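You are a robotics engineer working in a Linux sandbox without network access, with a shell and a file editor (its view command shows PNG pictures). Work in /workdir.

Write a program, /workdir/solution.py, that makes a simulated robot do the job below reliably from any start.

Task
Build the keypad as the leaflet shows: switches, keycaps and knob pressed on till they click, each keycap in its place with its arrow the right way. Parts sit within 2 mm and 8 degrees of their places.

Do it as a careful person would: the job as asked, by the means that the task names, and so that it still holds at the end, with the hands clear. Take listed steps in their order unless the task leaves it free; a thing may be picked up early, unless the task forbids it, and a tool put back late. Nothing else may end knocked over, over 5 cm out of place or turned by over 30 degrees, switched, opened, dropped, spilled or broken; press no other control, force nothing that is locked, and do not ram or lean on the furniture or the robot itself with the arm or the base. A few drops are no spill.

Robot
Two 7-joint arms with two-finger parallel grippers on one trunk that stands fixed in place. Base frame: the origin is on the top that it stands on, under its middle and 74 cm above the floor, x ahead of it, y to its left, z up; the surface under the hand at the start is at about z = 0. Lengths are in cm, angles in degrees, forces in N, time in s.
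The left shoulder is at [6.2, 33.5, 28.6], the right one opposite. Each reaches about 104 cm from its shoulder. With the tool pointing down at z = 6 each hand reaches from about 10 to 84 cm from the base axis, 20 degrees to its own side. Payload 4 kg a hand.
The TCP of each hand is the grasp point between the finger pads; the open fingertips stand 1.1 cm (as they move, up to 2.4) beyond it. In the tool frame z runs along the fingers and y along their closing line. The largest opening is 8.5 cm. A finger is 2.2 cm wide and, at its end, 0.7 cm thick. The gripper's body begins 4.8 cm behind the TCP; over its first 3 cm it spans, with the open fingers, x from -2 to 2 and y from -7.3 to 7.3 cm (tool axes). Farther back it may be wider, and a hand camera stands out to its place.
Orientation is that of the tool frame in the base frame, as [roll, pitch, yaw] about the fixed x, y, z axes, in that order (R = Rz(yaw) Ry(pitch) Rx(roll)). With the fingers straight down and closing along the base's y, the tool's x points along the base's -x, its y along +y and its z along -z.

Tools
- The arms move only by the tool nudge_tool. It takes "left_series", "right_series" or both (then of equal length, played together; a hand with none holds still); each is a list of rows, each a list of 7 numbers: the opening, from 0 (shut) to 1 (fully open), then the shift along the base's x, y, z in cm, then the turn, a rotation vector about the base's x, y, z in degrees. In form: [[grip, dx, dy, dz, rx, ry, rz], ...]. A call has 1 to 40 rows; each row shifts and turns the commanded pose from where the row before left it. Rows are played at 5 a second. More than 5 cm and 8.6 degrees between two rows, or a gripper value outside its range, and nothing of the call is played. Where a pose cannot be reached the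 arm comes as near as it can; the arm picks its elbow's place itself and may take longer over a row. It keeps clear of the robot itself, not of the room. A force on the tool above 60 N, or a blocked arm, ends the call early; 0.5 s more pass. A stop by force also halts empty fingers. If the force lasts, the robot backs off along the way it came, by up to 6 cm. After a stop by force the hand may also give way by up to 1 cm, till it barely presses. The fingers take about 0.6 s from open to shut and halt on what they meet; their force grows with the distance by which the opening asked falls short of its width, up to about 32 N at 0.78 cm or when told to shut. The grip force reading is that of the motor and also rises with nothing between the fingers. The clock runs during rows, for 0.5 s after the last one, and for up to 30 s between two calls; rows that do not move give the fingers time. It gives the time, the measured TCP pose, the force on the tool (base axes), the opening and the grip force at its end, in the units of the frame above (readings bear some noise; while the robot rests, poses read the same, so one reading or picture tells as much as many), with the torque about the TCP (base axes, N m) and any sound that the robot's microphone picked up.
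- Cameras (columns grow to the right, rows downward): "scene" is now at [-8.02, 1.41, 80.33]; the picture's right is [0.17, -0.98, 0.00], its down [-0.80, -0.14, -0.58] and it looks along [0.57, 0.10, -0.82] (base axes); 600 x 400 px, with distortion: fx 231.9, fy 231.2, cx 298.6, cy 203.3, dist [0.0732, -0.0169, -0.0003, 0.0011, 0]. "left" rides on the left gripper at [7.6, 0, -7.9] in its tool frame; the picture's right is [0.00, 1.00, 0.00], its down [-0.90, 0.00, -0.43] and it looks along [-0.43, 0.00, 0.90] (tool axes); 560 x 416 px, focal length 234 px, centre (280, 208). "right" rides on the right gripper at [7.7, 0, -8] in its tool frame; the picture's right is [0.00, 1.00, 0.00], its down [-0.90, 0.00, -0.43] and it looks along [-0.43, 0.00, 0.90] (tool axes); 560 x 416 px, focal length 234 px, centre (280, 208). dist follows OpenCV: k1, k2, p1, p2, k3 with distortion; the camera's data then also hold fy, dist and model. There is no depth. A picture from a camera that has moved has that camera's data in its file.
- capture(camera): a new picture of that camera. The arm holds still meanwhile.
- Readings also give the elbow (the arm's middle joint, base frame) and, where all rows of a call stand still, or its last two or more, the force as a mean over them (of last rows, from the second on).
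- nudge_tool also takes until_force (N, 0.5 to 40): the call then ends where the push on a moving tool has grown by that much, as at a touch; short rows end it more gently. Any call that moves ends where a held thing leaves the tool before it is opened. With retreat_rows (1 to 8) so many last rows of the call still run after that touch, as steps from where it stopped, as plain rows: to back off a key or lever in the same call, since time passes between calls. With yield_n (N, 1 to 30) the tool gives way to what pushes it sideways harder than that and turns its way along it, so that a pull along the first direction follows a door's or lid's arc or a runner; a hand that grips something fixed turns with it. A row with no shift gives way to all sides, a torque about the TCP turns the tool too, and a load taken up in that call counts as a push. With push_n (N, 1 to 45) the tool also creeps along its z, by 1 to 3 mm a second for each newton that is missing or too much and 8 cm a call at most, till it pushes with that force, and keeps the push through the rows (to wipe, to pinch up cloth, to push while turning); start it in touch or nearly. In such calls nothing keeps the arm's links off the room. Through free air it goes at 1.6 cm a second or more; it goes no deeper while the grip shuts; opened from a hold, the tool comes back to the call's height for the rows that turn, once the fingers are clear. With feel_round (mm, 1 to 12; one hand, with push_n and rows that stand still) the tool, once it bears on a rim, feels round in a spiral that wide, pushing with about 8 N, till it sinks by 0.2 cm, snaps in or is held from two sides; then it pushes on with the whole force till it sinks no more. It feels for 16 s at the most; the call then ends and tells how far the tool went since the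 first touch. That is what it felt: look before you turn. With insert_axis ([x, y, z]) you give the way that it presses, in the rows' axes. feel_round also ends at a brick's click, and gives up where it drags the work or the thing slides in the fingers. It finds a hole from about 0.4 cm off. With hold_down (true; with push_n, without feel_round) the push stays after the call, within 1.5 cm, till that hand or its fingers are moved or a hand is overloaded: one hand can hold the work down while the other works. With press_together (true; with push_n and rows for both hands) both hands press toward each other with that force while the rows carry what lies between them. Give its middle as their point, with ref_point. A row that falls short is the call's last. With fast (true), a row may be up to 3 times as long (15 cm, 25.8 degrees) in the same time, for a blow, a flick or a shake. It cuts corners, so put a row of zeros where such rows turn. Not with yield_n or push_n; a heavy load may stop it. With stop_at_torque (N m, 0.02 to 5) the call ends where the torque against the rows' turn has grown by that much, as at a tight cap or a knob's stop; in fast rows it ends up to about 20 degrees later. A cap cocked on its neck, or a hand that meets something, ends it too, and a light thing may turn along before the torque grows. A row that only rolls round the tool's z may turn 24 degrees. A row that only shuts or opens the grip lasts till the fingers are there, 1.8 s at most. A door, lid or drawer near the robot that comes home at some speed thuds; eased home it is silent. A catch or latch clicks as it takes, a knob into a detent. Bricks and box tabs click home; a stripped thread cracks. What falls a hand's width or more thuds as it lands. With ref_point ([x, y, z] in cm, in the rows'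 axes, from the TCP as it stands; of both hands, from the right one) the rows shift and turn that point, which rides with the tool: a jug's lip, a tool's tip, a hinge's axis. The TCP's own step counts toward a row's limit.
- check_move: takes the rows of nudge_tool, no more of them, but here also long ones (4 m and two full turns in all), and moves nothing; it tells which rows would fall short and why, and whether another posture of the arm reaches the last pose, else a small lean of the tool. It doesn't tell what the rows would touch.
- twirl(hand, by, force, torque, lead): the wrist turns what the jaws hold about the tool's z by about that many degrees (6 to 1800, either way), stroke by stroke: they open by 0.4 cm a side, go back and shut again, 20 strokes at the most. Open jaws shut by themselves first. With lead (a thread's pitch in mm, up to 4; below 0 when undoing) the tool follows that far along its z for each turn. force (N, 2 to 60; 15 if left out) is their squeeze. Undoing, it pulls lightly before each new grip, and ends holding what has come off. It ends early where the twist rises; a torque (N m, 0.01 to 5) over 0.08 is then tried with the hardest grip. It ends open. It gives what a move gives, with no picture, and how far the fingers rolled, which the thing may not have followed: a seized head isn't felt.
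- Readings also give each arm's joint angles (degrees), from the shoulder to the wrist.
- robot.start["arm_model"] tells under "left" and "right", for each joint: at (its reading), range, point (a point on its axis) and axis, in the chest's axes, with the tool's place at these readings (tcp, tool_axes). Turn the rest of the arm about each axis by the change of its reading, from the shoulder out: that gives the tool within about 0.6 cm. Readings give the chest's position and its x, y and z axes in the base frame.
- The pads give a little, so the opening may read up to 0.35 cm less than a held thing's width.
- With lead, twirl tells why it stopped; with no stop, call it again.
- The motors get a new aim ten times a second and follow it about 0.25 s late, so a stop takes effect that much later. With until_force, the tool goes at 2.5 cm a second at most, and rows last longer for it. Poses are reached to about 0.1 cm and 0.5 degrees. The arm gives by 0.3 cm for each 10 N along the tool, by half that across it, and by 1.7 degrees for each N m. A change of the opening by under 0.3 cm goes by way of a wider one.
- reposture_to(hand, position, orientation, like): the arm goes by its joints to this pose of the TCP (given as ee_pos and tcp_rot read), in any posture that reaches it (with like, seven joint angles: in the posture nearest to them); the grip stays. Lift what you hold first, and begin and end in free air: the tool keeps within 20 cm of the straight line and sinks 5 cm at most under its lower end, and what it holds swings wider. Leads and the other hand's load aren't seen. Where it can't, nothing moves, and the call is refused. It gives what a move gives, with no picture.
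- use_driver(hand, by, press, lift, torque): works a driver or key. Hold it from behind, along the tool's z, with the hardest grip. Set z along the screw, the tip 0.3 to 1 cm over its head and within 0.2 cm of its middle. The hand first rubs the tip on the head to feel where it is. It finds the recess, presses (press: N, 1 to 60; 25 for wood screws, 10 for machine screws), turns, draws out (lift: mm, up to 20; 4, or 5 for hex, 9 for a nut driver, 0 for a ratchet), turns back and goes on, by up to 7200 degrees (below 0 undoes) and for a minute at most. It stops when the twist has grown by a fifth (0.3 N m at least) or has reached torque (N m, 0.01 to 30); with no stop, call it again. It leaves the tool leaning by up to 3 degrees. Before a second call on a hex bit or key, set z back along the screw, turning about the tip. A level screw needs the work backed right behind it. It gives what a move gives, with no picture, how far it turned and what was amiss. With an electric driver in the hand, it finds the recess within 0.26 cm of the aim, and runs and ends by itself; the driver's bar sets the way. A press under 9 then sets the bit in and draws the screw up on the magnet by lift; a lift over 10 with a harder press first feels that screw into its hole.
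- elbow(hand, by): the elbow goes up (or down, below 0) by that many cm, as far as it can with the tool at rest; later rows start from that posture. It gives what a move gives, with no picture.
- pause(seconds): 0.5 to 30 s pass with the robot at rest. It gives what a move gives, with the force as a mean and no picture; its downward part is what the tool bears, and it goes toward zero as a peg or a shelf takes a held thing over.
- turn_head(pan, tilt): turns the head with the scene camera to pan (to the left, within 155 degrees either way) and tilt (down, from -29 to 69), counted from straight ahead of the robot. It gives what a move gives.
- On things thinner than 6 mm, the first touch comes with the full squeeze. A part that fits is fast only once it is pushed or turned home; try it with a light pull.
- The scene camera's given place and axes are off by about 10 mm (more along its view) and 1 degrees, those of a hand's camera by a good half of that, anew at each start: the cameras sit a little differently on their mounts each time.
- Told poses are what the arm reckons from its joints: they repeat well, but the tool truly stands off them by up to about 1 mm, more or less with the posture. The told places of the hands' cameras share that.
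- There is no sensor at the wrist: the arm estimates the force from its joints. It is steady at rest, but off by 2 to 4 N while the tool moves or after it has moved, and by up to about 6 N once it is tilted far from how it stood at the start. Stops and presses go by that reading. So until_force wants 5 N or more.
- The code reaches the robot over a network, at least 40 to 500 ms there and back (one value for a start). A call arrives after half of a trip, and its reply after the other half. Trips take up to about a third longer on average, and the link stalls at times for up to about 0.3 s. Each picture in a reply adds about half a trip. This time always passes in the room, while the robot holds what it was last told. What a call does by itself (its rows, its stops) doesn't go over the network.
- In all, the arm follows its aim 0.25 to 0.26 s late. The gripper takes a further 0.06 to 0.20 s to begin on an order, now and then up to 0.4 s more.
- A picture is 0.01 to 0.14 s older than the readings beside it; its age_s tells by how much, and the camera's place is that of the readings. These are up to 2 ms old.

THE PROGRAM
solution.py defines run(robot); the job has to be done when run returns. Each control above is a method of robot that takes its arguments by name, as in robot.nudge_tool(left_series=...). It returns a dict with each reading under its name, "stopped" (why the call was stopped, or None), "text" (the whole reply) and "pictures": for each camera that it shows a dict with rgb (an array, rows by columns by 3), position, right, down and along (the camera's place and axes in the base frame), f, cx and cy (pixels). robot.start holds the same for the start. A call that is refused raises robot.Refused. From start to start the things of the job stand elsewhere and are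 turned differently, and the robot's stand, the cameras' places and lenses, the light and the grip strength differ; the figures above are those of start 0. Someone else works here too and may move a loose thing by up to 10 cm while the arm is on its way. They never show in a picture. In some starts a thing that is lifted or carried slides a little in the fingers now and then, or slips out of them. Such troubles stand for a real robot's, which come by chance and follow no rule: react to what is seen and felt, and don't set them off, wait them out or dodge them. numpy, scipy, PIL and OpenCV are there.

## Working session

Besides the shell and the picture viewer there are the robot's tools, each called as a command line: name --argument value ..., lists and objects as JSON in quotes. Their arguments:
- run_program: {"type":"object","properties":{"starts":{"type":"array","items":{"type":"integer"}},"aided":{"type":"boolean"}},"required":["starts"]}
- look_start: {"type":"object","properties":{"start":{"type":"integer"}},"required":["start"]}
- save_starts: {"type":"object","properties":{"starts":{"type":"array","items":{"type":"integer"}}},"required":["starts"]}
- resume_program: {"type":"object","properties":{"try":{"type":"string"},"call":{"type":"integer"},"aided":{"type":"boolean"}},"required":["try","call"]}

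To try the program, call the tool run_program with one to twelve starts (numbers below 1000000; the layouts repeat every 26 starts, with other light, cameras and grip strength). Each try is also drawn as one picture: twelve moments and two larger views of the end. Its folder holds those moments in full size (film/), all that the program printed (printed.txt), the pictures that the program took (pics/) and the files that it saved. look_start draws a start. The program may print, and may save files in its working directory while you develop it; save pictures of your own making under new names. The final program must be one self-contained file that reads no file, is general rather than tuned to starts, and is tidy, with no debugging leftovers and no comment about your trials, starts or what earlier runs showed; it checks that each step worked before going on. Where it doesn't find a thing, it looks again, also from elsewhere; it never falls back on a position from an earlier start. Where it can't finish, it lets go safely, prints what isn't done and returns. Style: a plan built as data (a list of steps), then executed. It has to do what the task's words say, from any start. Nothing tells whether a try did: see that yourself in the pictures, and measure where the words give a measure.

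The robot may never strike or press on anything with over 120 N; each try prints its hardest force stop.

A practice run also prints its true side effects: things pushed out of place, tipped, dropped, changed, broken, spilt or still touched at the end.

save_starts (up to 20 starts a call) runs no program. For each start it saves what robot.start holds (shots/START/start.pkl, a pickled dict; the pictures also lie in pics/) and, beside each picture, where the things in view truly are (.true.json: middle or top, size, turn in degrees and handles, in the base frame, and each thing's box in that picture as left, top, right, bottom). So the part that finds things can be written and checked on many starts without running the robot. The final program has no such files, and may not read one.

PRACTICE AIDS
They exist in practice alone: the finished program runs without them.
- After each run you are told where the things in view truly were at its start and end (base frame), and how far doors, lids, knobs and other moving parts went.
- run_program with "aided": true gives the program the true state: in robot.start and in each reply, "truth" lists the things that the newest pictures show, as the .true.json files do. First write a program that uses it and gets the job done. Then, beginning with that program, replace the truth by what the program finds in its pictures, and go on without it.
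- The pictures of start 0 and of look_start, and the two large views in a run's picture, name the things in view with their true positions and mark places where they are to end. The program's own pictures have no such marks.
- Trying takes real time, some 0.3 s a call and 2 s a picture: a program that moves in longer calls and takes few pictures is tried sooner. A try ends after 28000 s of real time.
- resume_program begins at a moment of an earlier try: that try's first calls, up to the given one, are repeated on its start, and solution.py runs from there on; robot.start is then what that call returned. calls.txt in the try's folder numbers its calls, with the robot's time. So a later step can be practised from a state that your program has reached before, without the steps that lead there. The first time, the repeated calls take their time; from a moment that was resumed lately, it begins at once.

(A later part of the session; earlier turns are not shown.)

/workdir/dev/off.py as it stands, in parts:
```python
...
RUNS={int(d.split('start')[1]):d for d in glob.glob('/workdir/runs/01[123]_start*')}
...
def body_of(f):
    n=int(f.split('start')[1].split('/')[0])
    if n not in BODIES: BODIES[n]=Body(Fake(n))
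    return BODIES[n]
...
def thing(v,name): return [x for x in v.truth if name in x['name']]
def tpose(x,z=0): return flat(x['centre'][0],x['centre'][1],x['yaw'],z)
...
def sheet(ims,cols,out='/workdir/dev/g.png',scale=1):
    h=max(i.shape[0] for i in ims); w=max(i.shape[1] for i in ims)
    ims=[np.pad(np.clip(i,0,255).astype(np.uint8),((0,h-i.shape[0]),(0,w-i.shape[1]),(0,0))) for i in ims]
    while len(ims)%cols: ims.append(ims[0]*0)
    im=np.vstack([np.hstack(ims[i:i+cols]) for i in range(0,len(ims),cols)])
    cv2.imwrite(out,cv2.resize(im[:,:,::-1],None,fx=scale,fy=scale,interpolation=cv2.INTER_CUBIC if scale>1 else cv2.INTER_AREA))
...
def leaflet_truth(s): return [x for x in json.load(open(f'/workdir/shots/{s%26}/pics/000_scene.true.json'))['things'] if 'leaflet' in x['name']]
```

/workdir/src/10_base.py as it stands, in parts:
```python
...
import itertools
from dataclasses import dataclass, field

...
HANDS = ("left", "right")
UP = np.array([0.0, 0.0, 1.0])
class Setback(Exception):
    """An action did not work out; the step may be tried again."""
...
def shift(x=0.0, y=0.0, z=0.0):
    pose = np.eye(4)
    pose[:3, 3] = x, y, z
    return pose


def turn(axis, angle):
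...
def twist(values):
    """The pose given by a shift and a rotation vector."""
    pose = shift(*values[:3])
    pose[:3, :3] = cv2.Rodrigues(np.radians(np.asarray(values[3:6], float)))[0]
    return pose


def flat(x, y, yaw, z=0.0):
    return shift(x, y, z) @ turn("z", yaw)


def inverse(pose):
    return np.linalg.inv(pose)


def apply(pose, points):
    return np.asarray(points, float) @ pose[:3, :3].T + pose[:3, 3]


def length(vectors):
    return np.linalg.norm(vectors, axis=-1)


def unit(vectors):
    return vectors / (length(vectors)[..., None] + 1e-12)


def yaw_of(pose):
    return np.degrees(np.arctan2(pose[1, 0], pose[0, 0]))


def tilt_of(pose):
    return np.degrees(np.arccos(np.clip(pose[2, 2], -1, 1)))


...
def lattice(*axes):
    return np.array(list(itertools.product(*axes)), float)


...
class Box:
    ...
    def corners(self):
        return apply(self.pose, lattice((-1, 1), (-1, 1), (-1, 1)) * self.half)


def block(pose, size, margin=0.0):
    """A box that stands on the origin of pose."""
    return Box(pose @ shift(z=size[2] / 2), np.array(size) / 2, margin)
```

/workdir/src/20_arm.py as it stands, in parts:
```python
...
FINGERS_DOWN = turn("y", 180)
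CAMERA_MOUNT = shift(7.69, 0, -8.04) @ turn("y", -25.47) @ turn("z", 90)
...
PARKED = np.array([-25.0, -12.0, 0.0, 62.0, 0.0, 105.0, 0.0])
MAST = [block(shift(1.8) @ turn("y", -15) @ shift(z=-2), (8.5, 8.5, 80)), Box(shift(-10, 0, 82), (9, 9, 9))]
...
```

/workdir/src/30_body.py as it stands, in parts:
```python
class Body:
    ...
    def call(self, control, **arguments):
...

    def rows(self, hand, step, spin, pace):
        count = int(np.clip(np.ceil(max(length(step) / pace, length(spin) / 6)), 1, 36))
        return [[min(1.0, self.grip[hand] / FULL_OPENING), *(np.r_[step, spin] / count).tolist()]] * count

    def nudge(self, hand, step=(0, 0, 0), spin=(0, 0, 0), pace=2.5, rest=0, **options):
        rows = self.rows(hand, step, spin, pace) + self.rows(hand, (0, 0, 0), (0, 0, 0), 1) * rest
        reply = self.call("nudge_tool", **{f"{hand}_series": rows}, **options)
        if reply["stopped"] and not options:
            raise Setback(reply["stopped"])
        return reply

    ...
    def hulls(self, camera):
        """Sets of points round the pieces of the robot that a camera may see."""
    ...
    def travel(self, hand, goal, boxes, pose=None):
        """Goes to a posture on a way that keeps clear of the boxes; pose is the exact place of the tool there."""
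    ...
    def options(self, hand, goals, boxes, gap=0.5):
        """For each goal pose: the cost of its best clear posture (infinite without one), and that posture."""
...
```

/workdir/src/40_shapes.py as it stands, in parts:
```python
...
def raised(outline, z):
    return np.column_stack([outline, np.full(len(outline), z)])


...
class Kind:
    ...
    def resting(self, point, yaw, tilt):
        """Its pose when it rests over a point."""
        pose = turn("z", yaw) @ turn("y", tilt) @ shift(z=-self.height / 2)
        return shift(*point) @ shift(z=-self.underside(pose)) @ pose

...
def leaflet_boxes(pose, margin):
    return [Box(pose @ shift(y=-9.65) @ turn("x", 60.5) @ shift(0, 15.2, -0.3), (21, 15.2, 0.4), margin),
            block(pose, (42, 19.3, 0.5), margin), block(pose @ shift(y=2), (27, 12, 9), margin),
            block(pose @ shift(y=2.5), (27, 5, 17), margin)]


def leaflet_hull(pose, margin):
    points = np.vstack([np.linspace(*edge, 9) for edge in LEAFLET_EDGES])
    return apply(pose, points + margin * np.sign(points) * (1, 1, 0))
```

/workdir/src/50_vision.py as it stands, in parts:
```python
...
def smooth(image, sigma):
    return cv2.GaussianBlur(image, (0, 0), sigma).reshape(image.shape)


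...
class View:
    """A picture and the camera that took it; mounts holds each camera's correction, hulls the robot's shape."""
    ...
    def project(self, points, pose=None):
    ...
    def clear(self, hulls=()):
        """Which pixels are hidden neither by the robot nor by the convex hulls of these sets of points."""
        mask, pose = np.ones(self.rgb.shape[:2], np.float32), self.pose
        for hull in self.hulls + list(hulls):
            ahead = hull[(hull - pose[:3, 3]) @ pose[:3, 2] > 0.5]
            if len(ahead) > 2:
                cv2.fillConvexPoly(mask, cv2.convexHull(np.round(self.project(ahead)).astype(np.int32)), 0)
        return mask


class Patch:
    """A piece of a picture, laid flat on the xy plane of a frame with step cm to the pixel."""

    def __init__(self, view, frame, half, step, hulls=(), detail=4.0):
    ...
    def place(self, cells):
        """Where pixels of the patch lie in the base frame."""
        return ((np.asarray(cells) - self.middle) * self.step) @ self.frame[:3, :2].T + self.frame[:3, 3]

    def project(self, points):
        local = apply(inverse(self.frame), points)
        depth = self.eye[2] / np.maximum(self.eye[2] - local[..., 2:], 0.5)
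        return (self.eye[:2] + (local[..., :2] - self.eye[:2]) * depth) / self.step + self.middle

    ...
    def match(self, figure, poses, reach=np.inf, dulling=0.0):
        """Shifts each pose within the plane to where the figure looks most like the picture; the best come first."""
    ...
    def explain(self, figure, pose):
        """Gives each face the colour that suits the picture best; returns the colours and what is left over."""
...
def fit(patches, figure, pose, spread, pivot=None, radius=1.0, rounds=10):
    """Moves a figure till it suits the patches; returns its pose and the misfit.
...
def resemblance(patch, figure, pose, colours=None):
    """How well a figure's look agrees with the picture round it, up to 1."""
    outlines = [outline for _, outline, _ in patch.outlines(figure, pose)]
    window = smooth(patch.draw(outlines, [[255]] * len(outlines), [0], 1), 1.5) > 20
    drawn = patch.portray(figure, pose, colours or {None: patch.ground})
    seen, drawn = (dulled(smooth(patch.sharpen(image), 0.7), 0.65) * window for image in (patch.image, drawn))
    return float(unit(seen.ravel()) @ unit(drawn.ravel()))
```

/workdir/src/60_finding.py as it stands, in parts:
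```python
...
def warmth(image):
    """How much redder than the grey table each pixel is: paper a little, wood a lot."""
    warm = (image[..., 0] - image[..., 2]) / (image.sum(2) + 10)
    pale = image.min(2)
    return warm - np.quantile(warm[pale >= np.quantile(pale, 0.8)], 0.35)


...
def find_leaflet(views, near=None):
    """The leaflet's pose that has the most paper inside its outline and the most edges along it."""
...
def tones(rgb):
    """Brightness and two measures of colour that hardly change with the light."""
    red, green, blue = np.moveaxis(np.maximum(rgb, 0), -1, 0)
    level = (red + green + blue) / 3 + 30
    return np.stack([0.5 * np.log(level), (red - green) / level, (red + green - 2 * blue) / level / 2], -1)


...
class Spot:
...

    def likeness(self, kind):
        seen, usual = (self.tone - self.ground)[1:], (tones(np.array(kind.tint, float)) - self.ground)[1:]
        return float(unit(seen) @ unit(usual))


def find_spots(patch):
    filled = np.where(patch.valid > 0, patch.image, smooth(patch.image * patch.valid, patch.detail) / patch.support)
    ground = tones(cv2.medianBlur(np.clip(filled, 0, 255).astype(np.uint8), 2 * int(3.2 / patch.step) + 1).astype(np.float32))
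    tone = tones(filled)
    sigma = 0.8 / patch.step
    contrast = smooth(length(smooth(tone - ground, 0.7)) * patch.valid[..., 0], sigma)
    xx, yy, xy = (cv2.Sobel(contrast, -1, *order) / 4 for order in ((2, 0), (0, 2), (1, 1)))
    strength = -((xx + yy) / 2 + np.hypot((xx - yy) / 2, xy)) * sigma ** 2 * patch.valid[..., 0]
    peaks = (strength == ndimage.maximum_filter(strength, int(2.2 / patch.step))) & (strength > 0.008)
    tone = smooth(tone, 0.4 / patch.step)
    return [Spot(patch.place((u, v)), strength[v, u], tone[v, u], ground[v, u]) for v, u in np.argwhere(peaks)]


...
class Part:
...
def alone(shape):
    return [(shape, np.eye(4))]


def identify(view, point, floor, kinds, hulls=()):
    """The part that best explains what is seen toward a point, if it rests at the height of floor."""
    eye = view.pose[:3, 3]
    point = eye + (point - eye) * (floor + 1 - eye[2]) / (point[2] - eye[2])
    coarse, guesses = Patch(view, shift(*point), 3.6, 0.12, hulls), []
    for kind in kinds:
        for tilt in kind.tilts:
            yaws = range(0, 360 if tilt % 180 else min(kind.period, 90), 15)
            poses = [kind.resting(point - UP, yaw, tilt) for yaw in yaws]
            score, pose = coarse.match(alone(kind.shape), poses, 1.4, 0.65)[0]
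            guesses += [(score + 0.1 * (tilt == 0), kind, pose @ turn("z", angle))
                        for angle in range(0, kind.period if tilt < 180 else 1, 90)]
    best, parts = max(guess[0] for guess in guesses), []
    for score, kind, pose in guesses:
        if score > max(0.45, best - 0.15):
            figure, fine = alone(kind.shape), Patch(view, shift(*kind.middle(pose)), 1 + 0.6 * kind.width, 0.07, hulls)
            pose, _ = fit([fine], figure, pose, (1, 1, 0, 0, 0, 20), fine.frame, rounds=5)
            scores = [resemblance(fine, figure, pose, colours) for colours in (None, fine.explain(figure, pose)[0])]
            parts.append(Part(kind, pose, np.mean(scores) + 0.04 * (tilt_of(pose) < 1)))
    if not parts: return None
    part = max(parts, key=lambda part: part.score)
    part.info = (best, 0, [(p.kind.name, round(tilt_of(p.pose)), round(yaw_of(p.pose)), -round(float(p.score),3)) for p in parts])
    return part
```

View /workdir/dev/g.png

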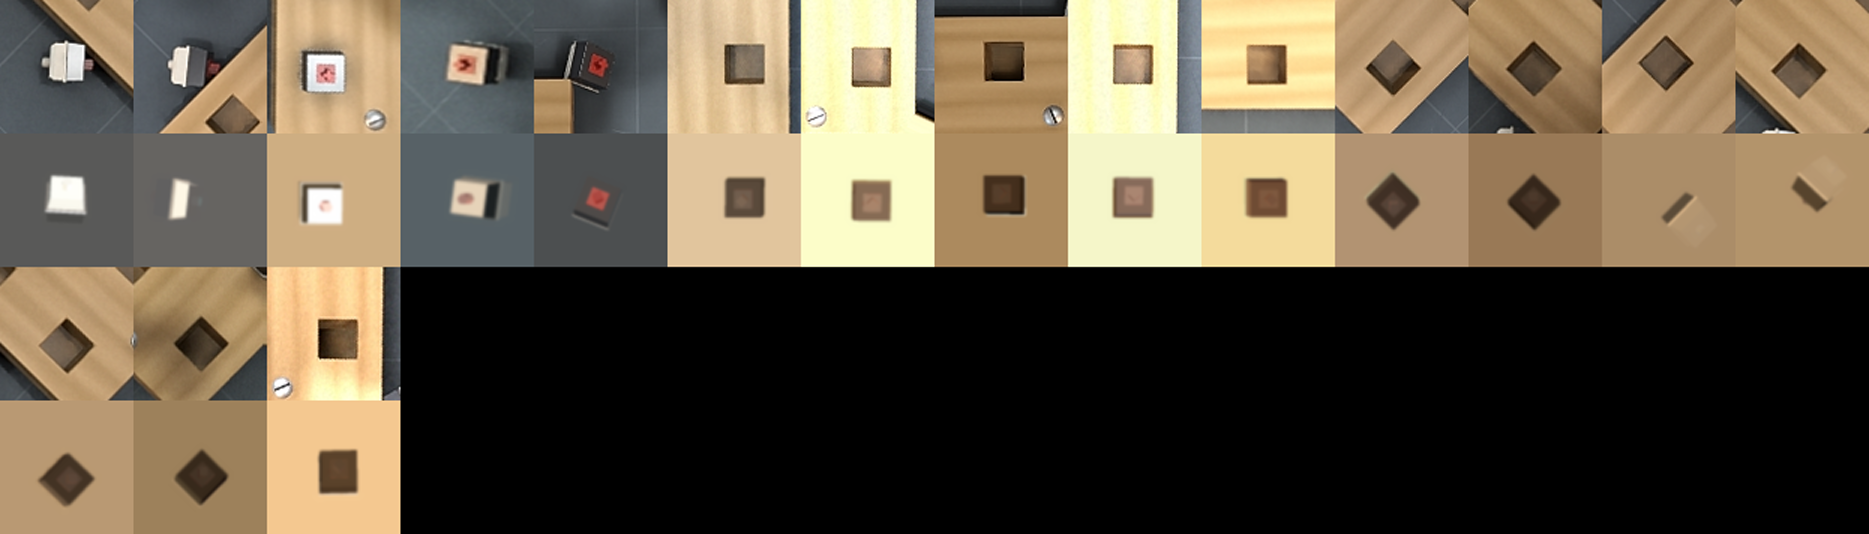

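```bash
cd /workdir
python - <<'E'
s=open('src/60_finding.py').read()
a=s.index("    def likeness"); b=s.index("def find_spots")
s=s[:a]+'''    def odds(self, kind):
        """How well its colour suits a kind of part, up to 1."""
        seen, usual = (self.tone - self.ground)[1:], (tones(np.array(kind.tint, float)) - self.ground)[1:]
        share = np.clip(seen @ usual / (usual @ usual + 1e-6), 0.55, 1.3)
        return float(np.exp(-(length(seen - share * usual) / 0.17) ** 2))


'''+s[b:]
a=s.index("def identify")
s=s[:a]+'''def close_ups(views, kind, pose, hulls=()):
    return [Patch(view, shift(*kind.middle(pose)), 1 + 0.6 * kind.width, 0.07, hulls) for view in views]


def rating(patches, kind, pose):
    """How sure it is that such a part lies there, by its usual colours and by those that suit best."""
    figure = alone(kind.shape)
    return float(np.mean([resemblance(patch, figure, pose, colours) for patch in patches
                          for colours in (None, patch.explain(figure, pose)[0])]))


def shows_stem(patch, pose):
    """Whether there is red where a switch would have its stem."""
    red = tones(smooth(patch.image, 1.5)) @ (0, 1, -0.8)
    near = length(np.dstack(np.indices(red.shape)[::-1]) - patch.project(apply(pose, (0, 0, 1.75)))) < 0.3 / patch.step
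    return red.max(where=near, initial=0) > 0.17


def identify(views, points, kinds, hulls=()):
    """The part that best explains the views, if it rests on one of the points; None if none does."""
    guesses = []
    for point in points:
        patches = [Patch(view, shift(*point + UP), 3.6, 0.12, hulls) for view in views]
        for kind, patch in itertools.product(kinds, patches):
            for tilt in kind.tilts:
                poses = [kind.resting(point, yaw, tilt) for yaw in range(0, 360 if tilt % 180 else min(kind.period, 90), 15)]
                _, found = patch.match(alone(kind.shape), poses, 1.4, 0.65)[0]
                for pose in (found @ turn("z", angle) for angle in range(0, kind.period if tilt < 180 else 1, 90)):
                    score = np.mean([resemblance(other, alone(kind.shape), pose) for other in patches])
                    guesses.append((score + 0.08 * (tilt == 0), kind, pose, tilt, point[2]))
    guesses.sort(key=lambda guess: -guess[0])
    parts = []
    for score, kind, pose, tilt, floor in guesses[:8]:
        if score > max(0.4, guesses[0][0] - 0.15):
            patches = close_ups(views, kind, pose, hulls)
            steady = floor < 1 and abs(tilt % 90) < 5
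            spread = (1, 1, 0.1, 0, 0, 20) if steady or len(views) < 2 else (1, 1, 0.3, 8, 8, 20)
            pose, _ = fit(patches, alone(kind.shape), pose, spread, patches[0].frame)
            score = rating(patches, kind, pose) + 0.03 * steady
            if kind is SWITCH and not any(shows_stem(patch, pose) for patch in patches):
                score -= 0.12 if tilt > 120 and floor == 0 else 0.25
            parts.append(Part(kind, pose, score))
    return max((part for part in parts if part.score > 0.66), key=lambda part: part.score, default=None)


def find_table(patch, anchors):
    """Outline of the stretch without wood that surrounds the anchors."""
    plain = (warmth(smooth(patch.image, 1) * patch.valid) < 0.11) & (patch.valid[..., 0] > 0)
    labels, _ = ndimage.label(ndimage.binary_erosion(plain, iterations=int(1.8 / patch.step)))
    points = patch.place(np.dstack(np.indices(plain.shape)[::-1]))[..., :2]
    near = np.any([length(points - anchor[:2, 3]) < 10 for anchor in anchors], 0)
    return cv2.convexHull(points[near | np.isin(labels, labels[near & (labels > 0)])].astype(np.float32))


def find_flat(view, figure, size, near=None, reach=16, turns=range(-36, 37, 3), hulls=()):
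    """Score and pose of the case or the tray: about a known pose, or else anywhere on the table."""
    step = float(np.clip(view.pose[2, 3] / 150, 0.16, 0.3))
    if near is None:
        near, reach, turns = shift(45), 60, range(0, 360, 4)
    patch = Patch(view, shift(*near[:2, 3], size[2]), reach + size[0] / 2 + 3, step, hulls)
    return patch.match(figure, [near @ turn("z", angle) for angle in turns], reach)[0]


def refine_flat(view, figure, size, pose, hulls=()):
    for step in (0.14, 0.07):
        patch = Patch(view, pose @ shift(z=size[2]), (size[0] / 2 + 1, size[1] / 2 + 0.8), step, hulls)
        pose, _ = fit([patch], figure, pose, (1, 1, 0, 0, 0, 5), pose, size[0] / 3)
    return pose


def sight_holes(view, case):
    """Where in the picture the middles of the empty case's holes are, and which of them can be seen."""
    middle = shift(*HOLES.mean(0))
    for step, spread in ((0.16, (1, 1, 2, 0, 0, 5)), (0.06, (1, 1, 1, 1, 1, 3))):
        case, _ = fit([Patch(view, case @ middle, (7.8, 1.9), step)], alone(CASE), case, spread, case @ middle, 5)
    return view.project(apply(case, HOLES)), view.shows(apply(case, HOLES))


def solve_mount(sightings, case):
    """The camera's correction and the case's pose that suit all sightings, and the error left in pixels."""
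    def errors(values):
        holes = apply(flat(*values[6:]), HOLES)
        return np.concatenate([(view.project(holes, view.told @ twist(values[:6])) - pixels)[seen].ravel()
                               for view, pixels, seen in sightings] + [0.3 * values[:6]])

    result = least_squares(errors, np.r_[np.zeros(6), case[:2, 3], yaw_of(case)])
    return twist(result.x[:6]), flat(*result.x[6:]), np.sqrt(np.mean(result.fun ** 2))
'''
open('src/60_finding.py','w').write(s)
s=open('src/50_vision.py').read()
s=s.replace('''        return mask
''','''        return mask

    def shows(self, points, hulls=()):
        pixels = self.project(np.atleast_2d(points))
        return ndimage.map_coordinates(self.clear(hulls), pixels.T[::-1], order=0) > 0
''')
open('src/50_vision.py','w').write(s)
E
cat > src/70_scout.py <<'E'

# ---------------------------------------------------------------- keeping track of the table

SIGHT_LINE = np.array([-0.26, 0.0, 0.966])
VIEWPOINTS = lattice(range(0, 360, 30), (-20, 0, 20, 40, 60), (1, 1.35, 1.9))


class Scout:
    """Looks with the three cameras and keeps what is known about the things on the table."""

    def __init__(self, body):
        self.body = body
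        self.mounts = {camera: np.eye(4) for camera in (*HANDS, "scene")}
        self.leaflet = self.case = self.tray = self.table = self.focus = None
        self.doubt = 3.5
        self.spots, self.parts, self.seated = [], [], []
        self.chance = np.random.default_rng(0)

    def capture(self, camera):
        picture = self.body.call("capture", camera=camera)["pictures"][camera]
        return View(camera, picture, self.mounts, self.body.hulls(camera))

    def keypad(self):
        """The figure of the case with what is on it so far."""
        pieces = {SHAFT_AT: (SHAFT, shift(SHAFT_AT))}
        pieces.update({x: (SWITCH_TOP if kind is SWITCH else kind.shape, shift(x, 0, kind.seat))
                       for kind, x in self.seated})
        return alone(CASE) + list(pieces.values())

    def screens(self):
        return [leaflet_hull(self.leaflet, self.doubt)]

    def boxes(self, without=None):
        """All that the arms have to keep clear of."""
        if self.leaflet is None:
            return [block(shift(70), (100, 200, 28))]
        return [*leaflet_boxes(self.leaflet, self.doubt), block(self.tray, TRAY_SIZE), block(self.case, CASE_SIZE),
                block(self.case @ shift(SHAFT_AT), (0.7, 0.7, 3.7)),
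                *(kind.box(self.case @ shift(x, 0, kind.seat)) for kind, x in self.seated),
                *(part.kind.box(part.pose) for part in self.parts if part is not without),
                *(Box(shift(*spot.point), (1.3, 1.3, 1)) for spot in self.spots if spot.strength > 0.04)]

    def inland(self, point):
        """How far a point is from the table's edge."""
        return cv2.pointPolygonTest(self.table, (float(point[0]), float(point[1])), True)

    def park(self, hands=HANDS):
        for hand in hands:
            if not self.body.parked(hand):
                self.body.travel(hand, PARKED, self.boxes())

    def go(self, hand, posture, pose):
        self.park([other for other in HANDS if other != hand])
        self.body.travel(hand, posture, self.boxes(), pose)

    def look(self, point, distance, hands=HANDS, unlike=()):
        """Takes a picture of a point with a hand's camera, from another side than the views in unlike."""
        poses = np.array([flat(*point[:2], yaw, point[2]) @ FINGERS_DOWN @ turn("y", pitch)
                          @ shift(*-(CAMERA_MOUNT[:3, 3] + SIGHT_LINE * distance * farther))
                          for yaw, pitch, farther in VIEWPOINTS])
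        lines = (poses @ CAMERA_MOUNT)[:, :3, 3] - point
        extra = np.abs(VIEWPOINTS[:, 1] - 5) / 60 + 5 * (VIEWPOINTS[:, 2] - 1) + self.chance.uniform(0, 0.3, len(poses))
        for view in unlike:
            apart = np.degrees(np.arccos(np.clip(unit(lines) @ unit(view.pose[:3, 3] - point), -1, 1)))
            extra += np.maximum(0, 32 - apart) / 8 + 1.5 * np.maximum(0, poses[:, :3, 1] @ view.pose[:3, 0] - 0.3)
        way = point + unit(lines)[:, None] * np.geomspace(1.5, distance, 12)[:, None]
        for box in leaflet_boxes(self.leaflet, 0.5) + MAST:
            extra += 10 * (box.distance(way).min(1) < 0)
        choices = []
        for hand in hands:
            costs, postures = self.body.options(hand, poses, self.boxes(), 1.2)
            costs += extra + 2 * self.body.parked(hand)
            choices += [(costs[i], hand, postures[i], poses[i]) for i in np.argsort(costs)[:3] if np.isfinite(costs[i])]
        for _, hand, posture, pose in sorted(choices, key=lambda choice: choice[0]):
            with suppress(Setback):
                self.go(hand, posture, pose)
                return self.capture(hand)
        raise Setback("no camera gets there")

    def survey(self):
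        """Finds the case, the tray, the table's outline and the leaflet from high above."""
        views = []
        for hand in HANDS:
            self.body.nudge(hand, (0, 0, max(0.0, 42 - self.body.pose(hand)[2, 3])), pace=4.5)
            views.append(self.capture(hand))
        self.park()
        views += [self.capture(hand) for hand in HANDS]
        for pan in (0, 25, -25):
            self.body.call("turn_head", pan=pan, tilt=60)
            scene = self.capture("scene")
            case_score, self.case = find_flat(scene, self.keypad(), CASE_SIZE)
            tray_score, self.tray = find_flat(scene, alone(TRAY), TRAY_SIZE)
            leaflet, leaflet_score = find_leaflet(views + [scene])
            if case_score > 0.55 and tray_score > 0.47 and leaflet_score > 1.2:
                self.leaflet = leaflet
                return
        raise Setback("the case, the tray and the leaflet are not all in view")

    def calibrate(self, hand):
        """Finds out how a hand's camera truly sits, from views of the case's holes."""
        sightings = []
        for distance in (24, 17, 14, 15, 19):
            view = self.look(apply(self.case, HOLES.mean(0)), distance, [hand], [seen[0] for seen in sightings])
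            score, case = find_flat(view, self.keypad(), CASE_SIZE, self.case)
            sightings.append((view, *sight_holes(view, case)))
            mount, case, error = solve_mount(sightings, case)
            if score < 0.42 or error > 0.6:
                self.find_case([hand])
                raise Setback("the views of the case do not agree")
            self.mounts[hand], self.case = mount, case

    def measure(self):
        """Takes a closer look at the leaflet and the tray, and lists what may be parts."""
        views = [self.look(apply(self.leaflet, (0, -2, 8)), 52)]
        views.append(self.look(apply(self.leaflet, (0, -2, 8)), 52, unlike=views))
        self.leaflet, _ = find_leaflet(views, self.leaflet)
        self.doubt = 0.9
        self.overlook()
        view = self.look(self.tray[:3, 3] + UP, 26)
        score, tray = find_flat(view, alone(TRAY), TRAY_SIZE, self.tray, 8)
        if score < 0.4:
            raise Setback("the tray is not where it seemed")
        self.tray = refine_flat(view, alone(TRAY), TRAY_SIZE, tray)

    def overlook(self):
        """Lists anew, with the head's camera, what may be parts."""
        self.park()
        view = self.capture("scene")
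        _, case = find_flat(view, self.keypad(), CASE_SIZE, self.case)
        _, tray = find_flat(view, alone(TRAY), TRAY_SIZE, self.tray)
        patch = Patch(view, shift(45, 0, 1), 68, 0.25, [leaflet_hull(self.leaflet, 2)])
        self.table = find_table(patch, (case, tray))
        offset = self.case[:3, 3] - case[:3, 3]
        if length(offset) < 6:
            self.mounts["scene"] = inverse(view.told) @ shift(*offset) @ view.pose
            self.table += offset[:2].astype(np.float32)
        self.spots = []
        self.note_spots(view, (45, 0), 68)

    def note_spots(self, view, middle, half):
        """Replaces the spots that a view covers by those that it shows, and returns these."""
        patch = Patch(view, shift(*middle[:2], 1), half, 0.25, self.screens())
        if self.spots:
            points = np.array([spot.point for spot in self.spots])
            covered = view.shows(points, self.screens()) & (np.abs(points[:, :2] - middle[:2]).max(1) < half - 1)
            self.spots = list(itertools.compress(self.spots, ~covered))
        taken = [patch.project(apply(self.case, (x, 0, kind.seat + 0.8 * kind.height))) for kind, x in self.seated]
        spots = [spot for spot in find_spots(patch) if self.inland(spot.point) > -1
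                 and all(length(patch.project(spot.point) - cell) * patch.step > 1.1 for cell in taken)]
        fixtures = [block(self.case, np.add(CASE_SIZE, 1)).corners(), block(self.tray, TRAY_SIZE).corners()]
        for spot, apart in zip(spots, view.shows(np.reshape([spot.point for spot in spots], (-1, 3)), fixtures)):
            spot.strength = spot.strength if apart else min(spot.strength, 0.02)
        self.spots += [spot for spot in spots if all(length(spot.point - part.middle) > 2 for part in self.parts)]
        return spots

    def find_case(self, hands):
        """Finds the case anew, after it may have been moved."""
        for distance in (26, 40, 26, 55, 26):
            view = self.look(self.case[:3, 3] + 2 * UP, distance, hands)
            score, case = find_flat(view, self.keypad(), CASE_SIZE, self.case, 20, range(0, 360, 3), self.screens())
            if score > 0.42:
                self.case = refine_flat(view, self.keypad(), CASE_SIZE, case)
                if view.shows(block(self.case, CASE_SIZE).corners()).mean() > 0.6:
                    return
        raise Setback("the case is not in view")

    def supports(self, view, point):
        """The points, on the table, the tray or the keypad, on which a thing seen toward a point may rest."""
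        eye = view.pose[:3, 3]
        tray, case = block(self.tray, TRAY_SIZE), block(self.case, CASE_SIZE)
        for floor, box in ((0, None), (0.8, tray), (1.6, tray), (1.8, case), (2.3, case), (3.0, case), (3.7, case)):
            foot = eye + (point - eye) * (floor + 1 - eye[2]) / (point[2] - eye[2]) - UP
            low = foot * (1 - UP) + 0.8 * UP
            if box.distance(low) < 0.3 if box else min(tray.distance(low), case.distance(low)) > -0.5:
                yield foot

    def inspect(self, point, kind, thorough):
        """Looks at a place from two sides and tells the parts there apart; returns those that it is sure of."""
        self.spots = [spot for spot in self.spots if length(spot.point - point) > 0.1]
        self.parts = [part for part in self.parts if length(part.middle - point) > 0.1]
        first = self.look(point, 17)
        second = self.look(point, 16, [first.camera], [first])
        if length(self.tray[:3, 3] - point) < 11:
            self.tray = refine_flat(second, alone(TRAY), TRAY_SIZE, self.tray)
        leads = [(spot.point, [other for other in KINDS if other in (kind, SWITCH) or spot.odds(other) > 0.1])
                 for spot in self.note_spots(second, point, 20) if thorough or spot.strength > 0.02]
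        leads += [(pocket + UP, [SWITCH]) for pocket in apply(self.tray, POCKETS)]
        found, cleared = [], []
        for lead, kinds in leads:
            around = lead + lattice((-0.9, 0.9), (-0.9, 0.9), [0])
            views = [view for view in (second, first) if view.shows(around).all()]
            if length(lead - point) < 8 and second in views:
                part = identify(views, list(self.supports(second, lead)), kinds, self.screens())
                found += [(part, len(views))] if part else []
                cleared.append(lead)
        self.spots = [spot for spot in self.spots if all(length(spot.point - lead) > 0.1 for lead in cleared)
                      and length(spot.point - point) > 3]
        self.parts = [part for part in self.parts if length(part.middle - point) > 7 or not second.shows(part.middle)[0]]
        for part, _ in sorted(found, key=lambda item: item[0].score):
            self.parts = [other for other in self.parts if length(other.middle - part.middle) > 1.6] + [part]
        return [part for part, count in found if count == 2 and part in self.parts and length(part.middle - point) < 4]

    def next_lead(self, kind, least):
        """Where a part of a kind most likely is."""
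        leads = [(1 + part.score - (tilt_of(part.pose) > 10) * 1.1, part.middle) for part in self.parts if part.kind is kind]
        leads += [(spot.odds(kind) * min(1, spot.strength / 0.06), spot.point) for spot in self.spots]
        leads = [(odds - length(point - self.focus) / 200, point) for odds, point in leads if odds > least]
        return max(leads, key=lambda lead: lead[0], default=(0, None))[1]

    def look_round(self):
        with suppress(Setback):
            self.note_spots(self.look(self.focus, 34), self.focus, 28)

    def sweep(self):
        for point in lattice(range(15, 100, 24), range(-60, 61, 24), [1]):
            if self.inland(point) > 2 and length(point - self.case[:3, 3]) < 60:
                self.focus = point
                self.look_round()

    def find(self, kind, thorough=False):
        """Finds a loose part of a kind, searching ever more widely."""
        for widen, least in ((None, 0.5), (self.look_round, 0.4), (self.overlook, 0.2), (self.sweep, 0.1)):
            if widen:
                widen()
            for _ in range(8):
                point = self.next_lead(kind, least)
                if point is None:
                    break
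                self.focus = point
                with suppress(Setback):
                    parts = [part for part in self.inspect(point, kind, thorough or least < 0.3) if part.kind is kind]
                    if parts:
                        return min(parts, key=lambda part: tilt_of(part.pose) - 20 * part.score)
        raise Setback(f"no {kind.name} was found")
E
python - <<'E'
s=open('/workdir/src/10_base.py').read()
s=s.replace("from dataclasses import dataclass, field","from contextlib import suppress\nfrom dataclasses import dataclass")
open('/workdir/src/10_base.py','w').write(s)
s=open('/workdir/src/30_body.py').read()
s=s.replace('''    def rows(self''','''    def parked(self, hand):
        return np.abs(self.posture(hand) - PARKED).max() < 10

    def rows(self''')
open('/workdir/src/30_body.py','w').write(s)
E
cat > dev/t13.py <<'E'
from off import *
ims=[]
for s in sorted(RUNS):
    m=dict(MOUNTS[s]); v=views(s,'scene',m)[0]; S=Scout(body_of(v.file)); S.mounts=m; S.capture=lambda c:v; S.park=lambda:0
    S.case=tpose(thing(v,'case')[0]); S.tray=find_flat(v,alone(TRAY),TRAY_SIZE)[1]; S.leaflet=tpose(leaflet_truth(s)[0]); S.doubt=.9
    o=views(s,'over',m)[0]; sc,t=find_flat(o,alone(TRAY),TRAY_SIZE,S.tray,8); S.tray=refine_flat(o,alone(TRAY),TRAY_SIZE,t); MOUNTS[s]['tray']=S.tray
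    S.overlook(); S.focus=S.case[:3,3]; MOUNTS[s]['table']=S.table; bad=[]
    for k in KINDS[1:]:
        p=S.next_lead(k,.5); X=thing(v,k.name)
        if X and (p is None or length(p-X[0]['centre'])>3): bad.append((k.name[:4],None if p is None else [x['name'][:4] for x in v.truth if length(p-x['centre'])<3]))
    print(s,'%.2f'%sc,len(S.spots),sum(q.strength>.04 for q in S.spots),bad,end='; ')
    im=v.rgb.copy(); cv2.polylines(im,[v.project(raised(S.table[:,0],0)).astype(np.int32)],1,(0,255,0),2); ims.append(im[30:,60:540])
sheet(ims,7,scale=.55); pickle.dump(MOUNTS,open('dev/mounts.pkl','wb'))
E
python dev/t13.py
```

```text
26 0.77 45 12 [('oran', ['copp'])]; 27 0.81 60 14 [('oran', ['copp'])]; 28 0.87 57 14 [('knob', ['oran'])]; 29 0.56 39 13 [('oran', ['copp'])]; 30 0.81 90 16 [('knob', ['oran'])]; 31 0.71 44 12 [('oran', ['copp'])]; 32 0.80 58 13 [('oran', ['copp'])]; 33 0.72 48 12 [('oran', ['copp'])]; 34 0.74 52 16 [('oran', ['copp'])]; 35 0.51 47 11 [('oran', ['copp'])]; 36 0.68 47 15 []; 37 0.71 48 13 [('oran', ['copp'])]; 38 0.78 55 14 []; 39 0.75 42 11 [('oran', ['copp'])]; 40 0.80 61 17 [('oran', ['copp'])]; 41 0.73 62 15 [('oran', ['copp'])]; 42 0.83 49 10 [('knob', ['oran'])]; 43 0.80 52 13 [('oran', ['copp'])]; 44 0.81 38 12 []; 45 0.82 55 11 [('oran', ['copp']), ('purp', None)]; 46 0.75 63 15 [('oran', ['copp'])]; 47 0.79 57 21 [('oran', ['copp'])]; 48 0.32 36 13 [('oran', ['copp'])]; 49 0.80 52 14 [('oran', ['copp'])]; 50 0.83 55 13 [('oran', ['copp'])]; 51 0.72 37 11 [('oran', ['copp'])]; 
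```

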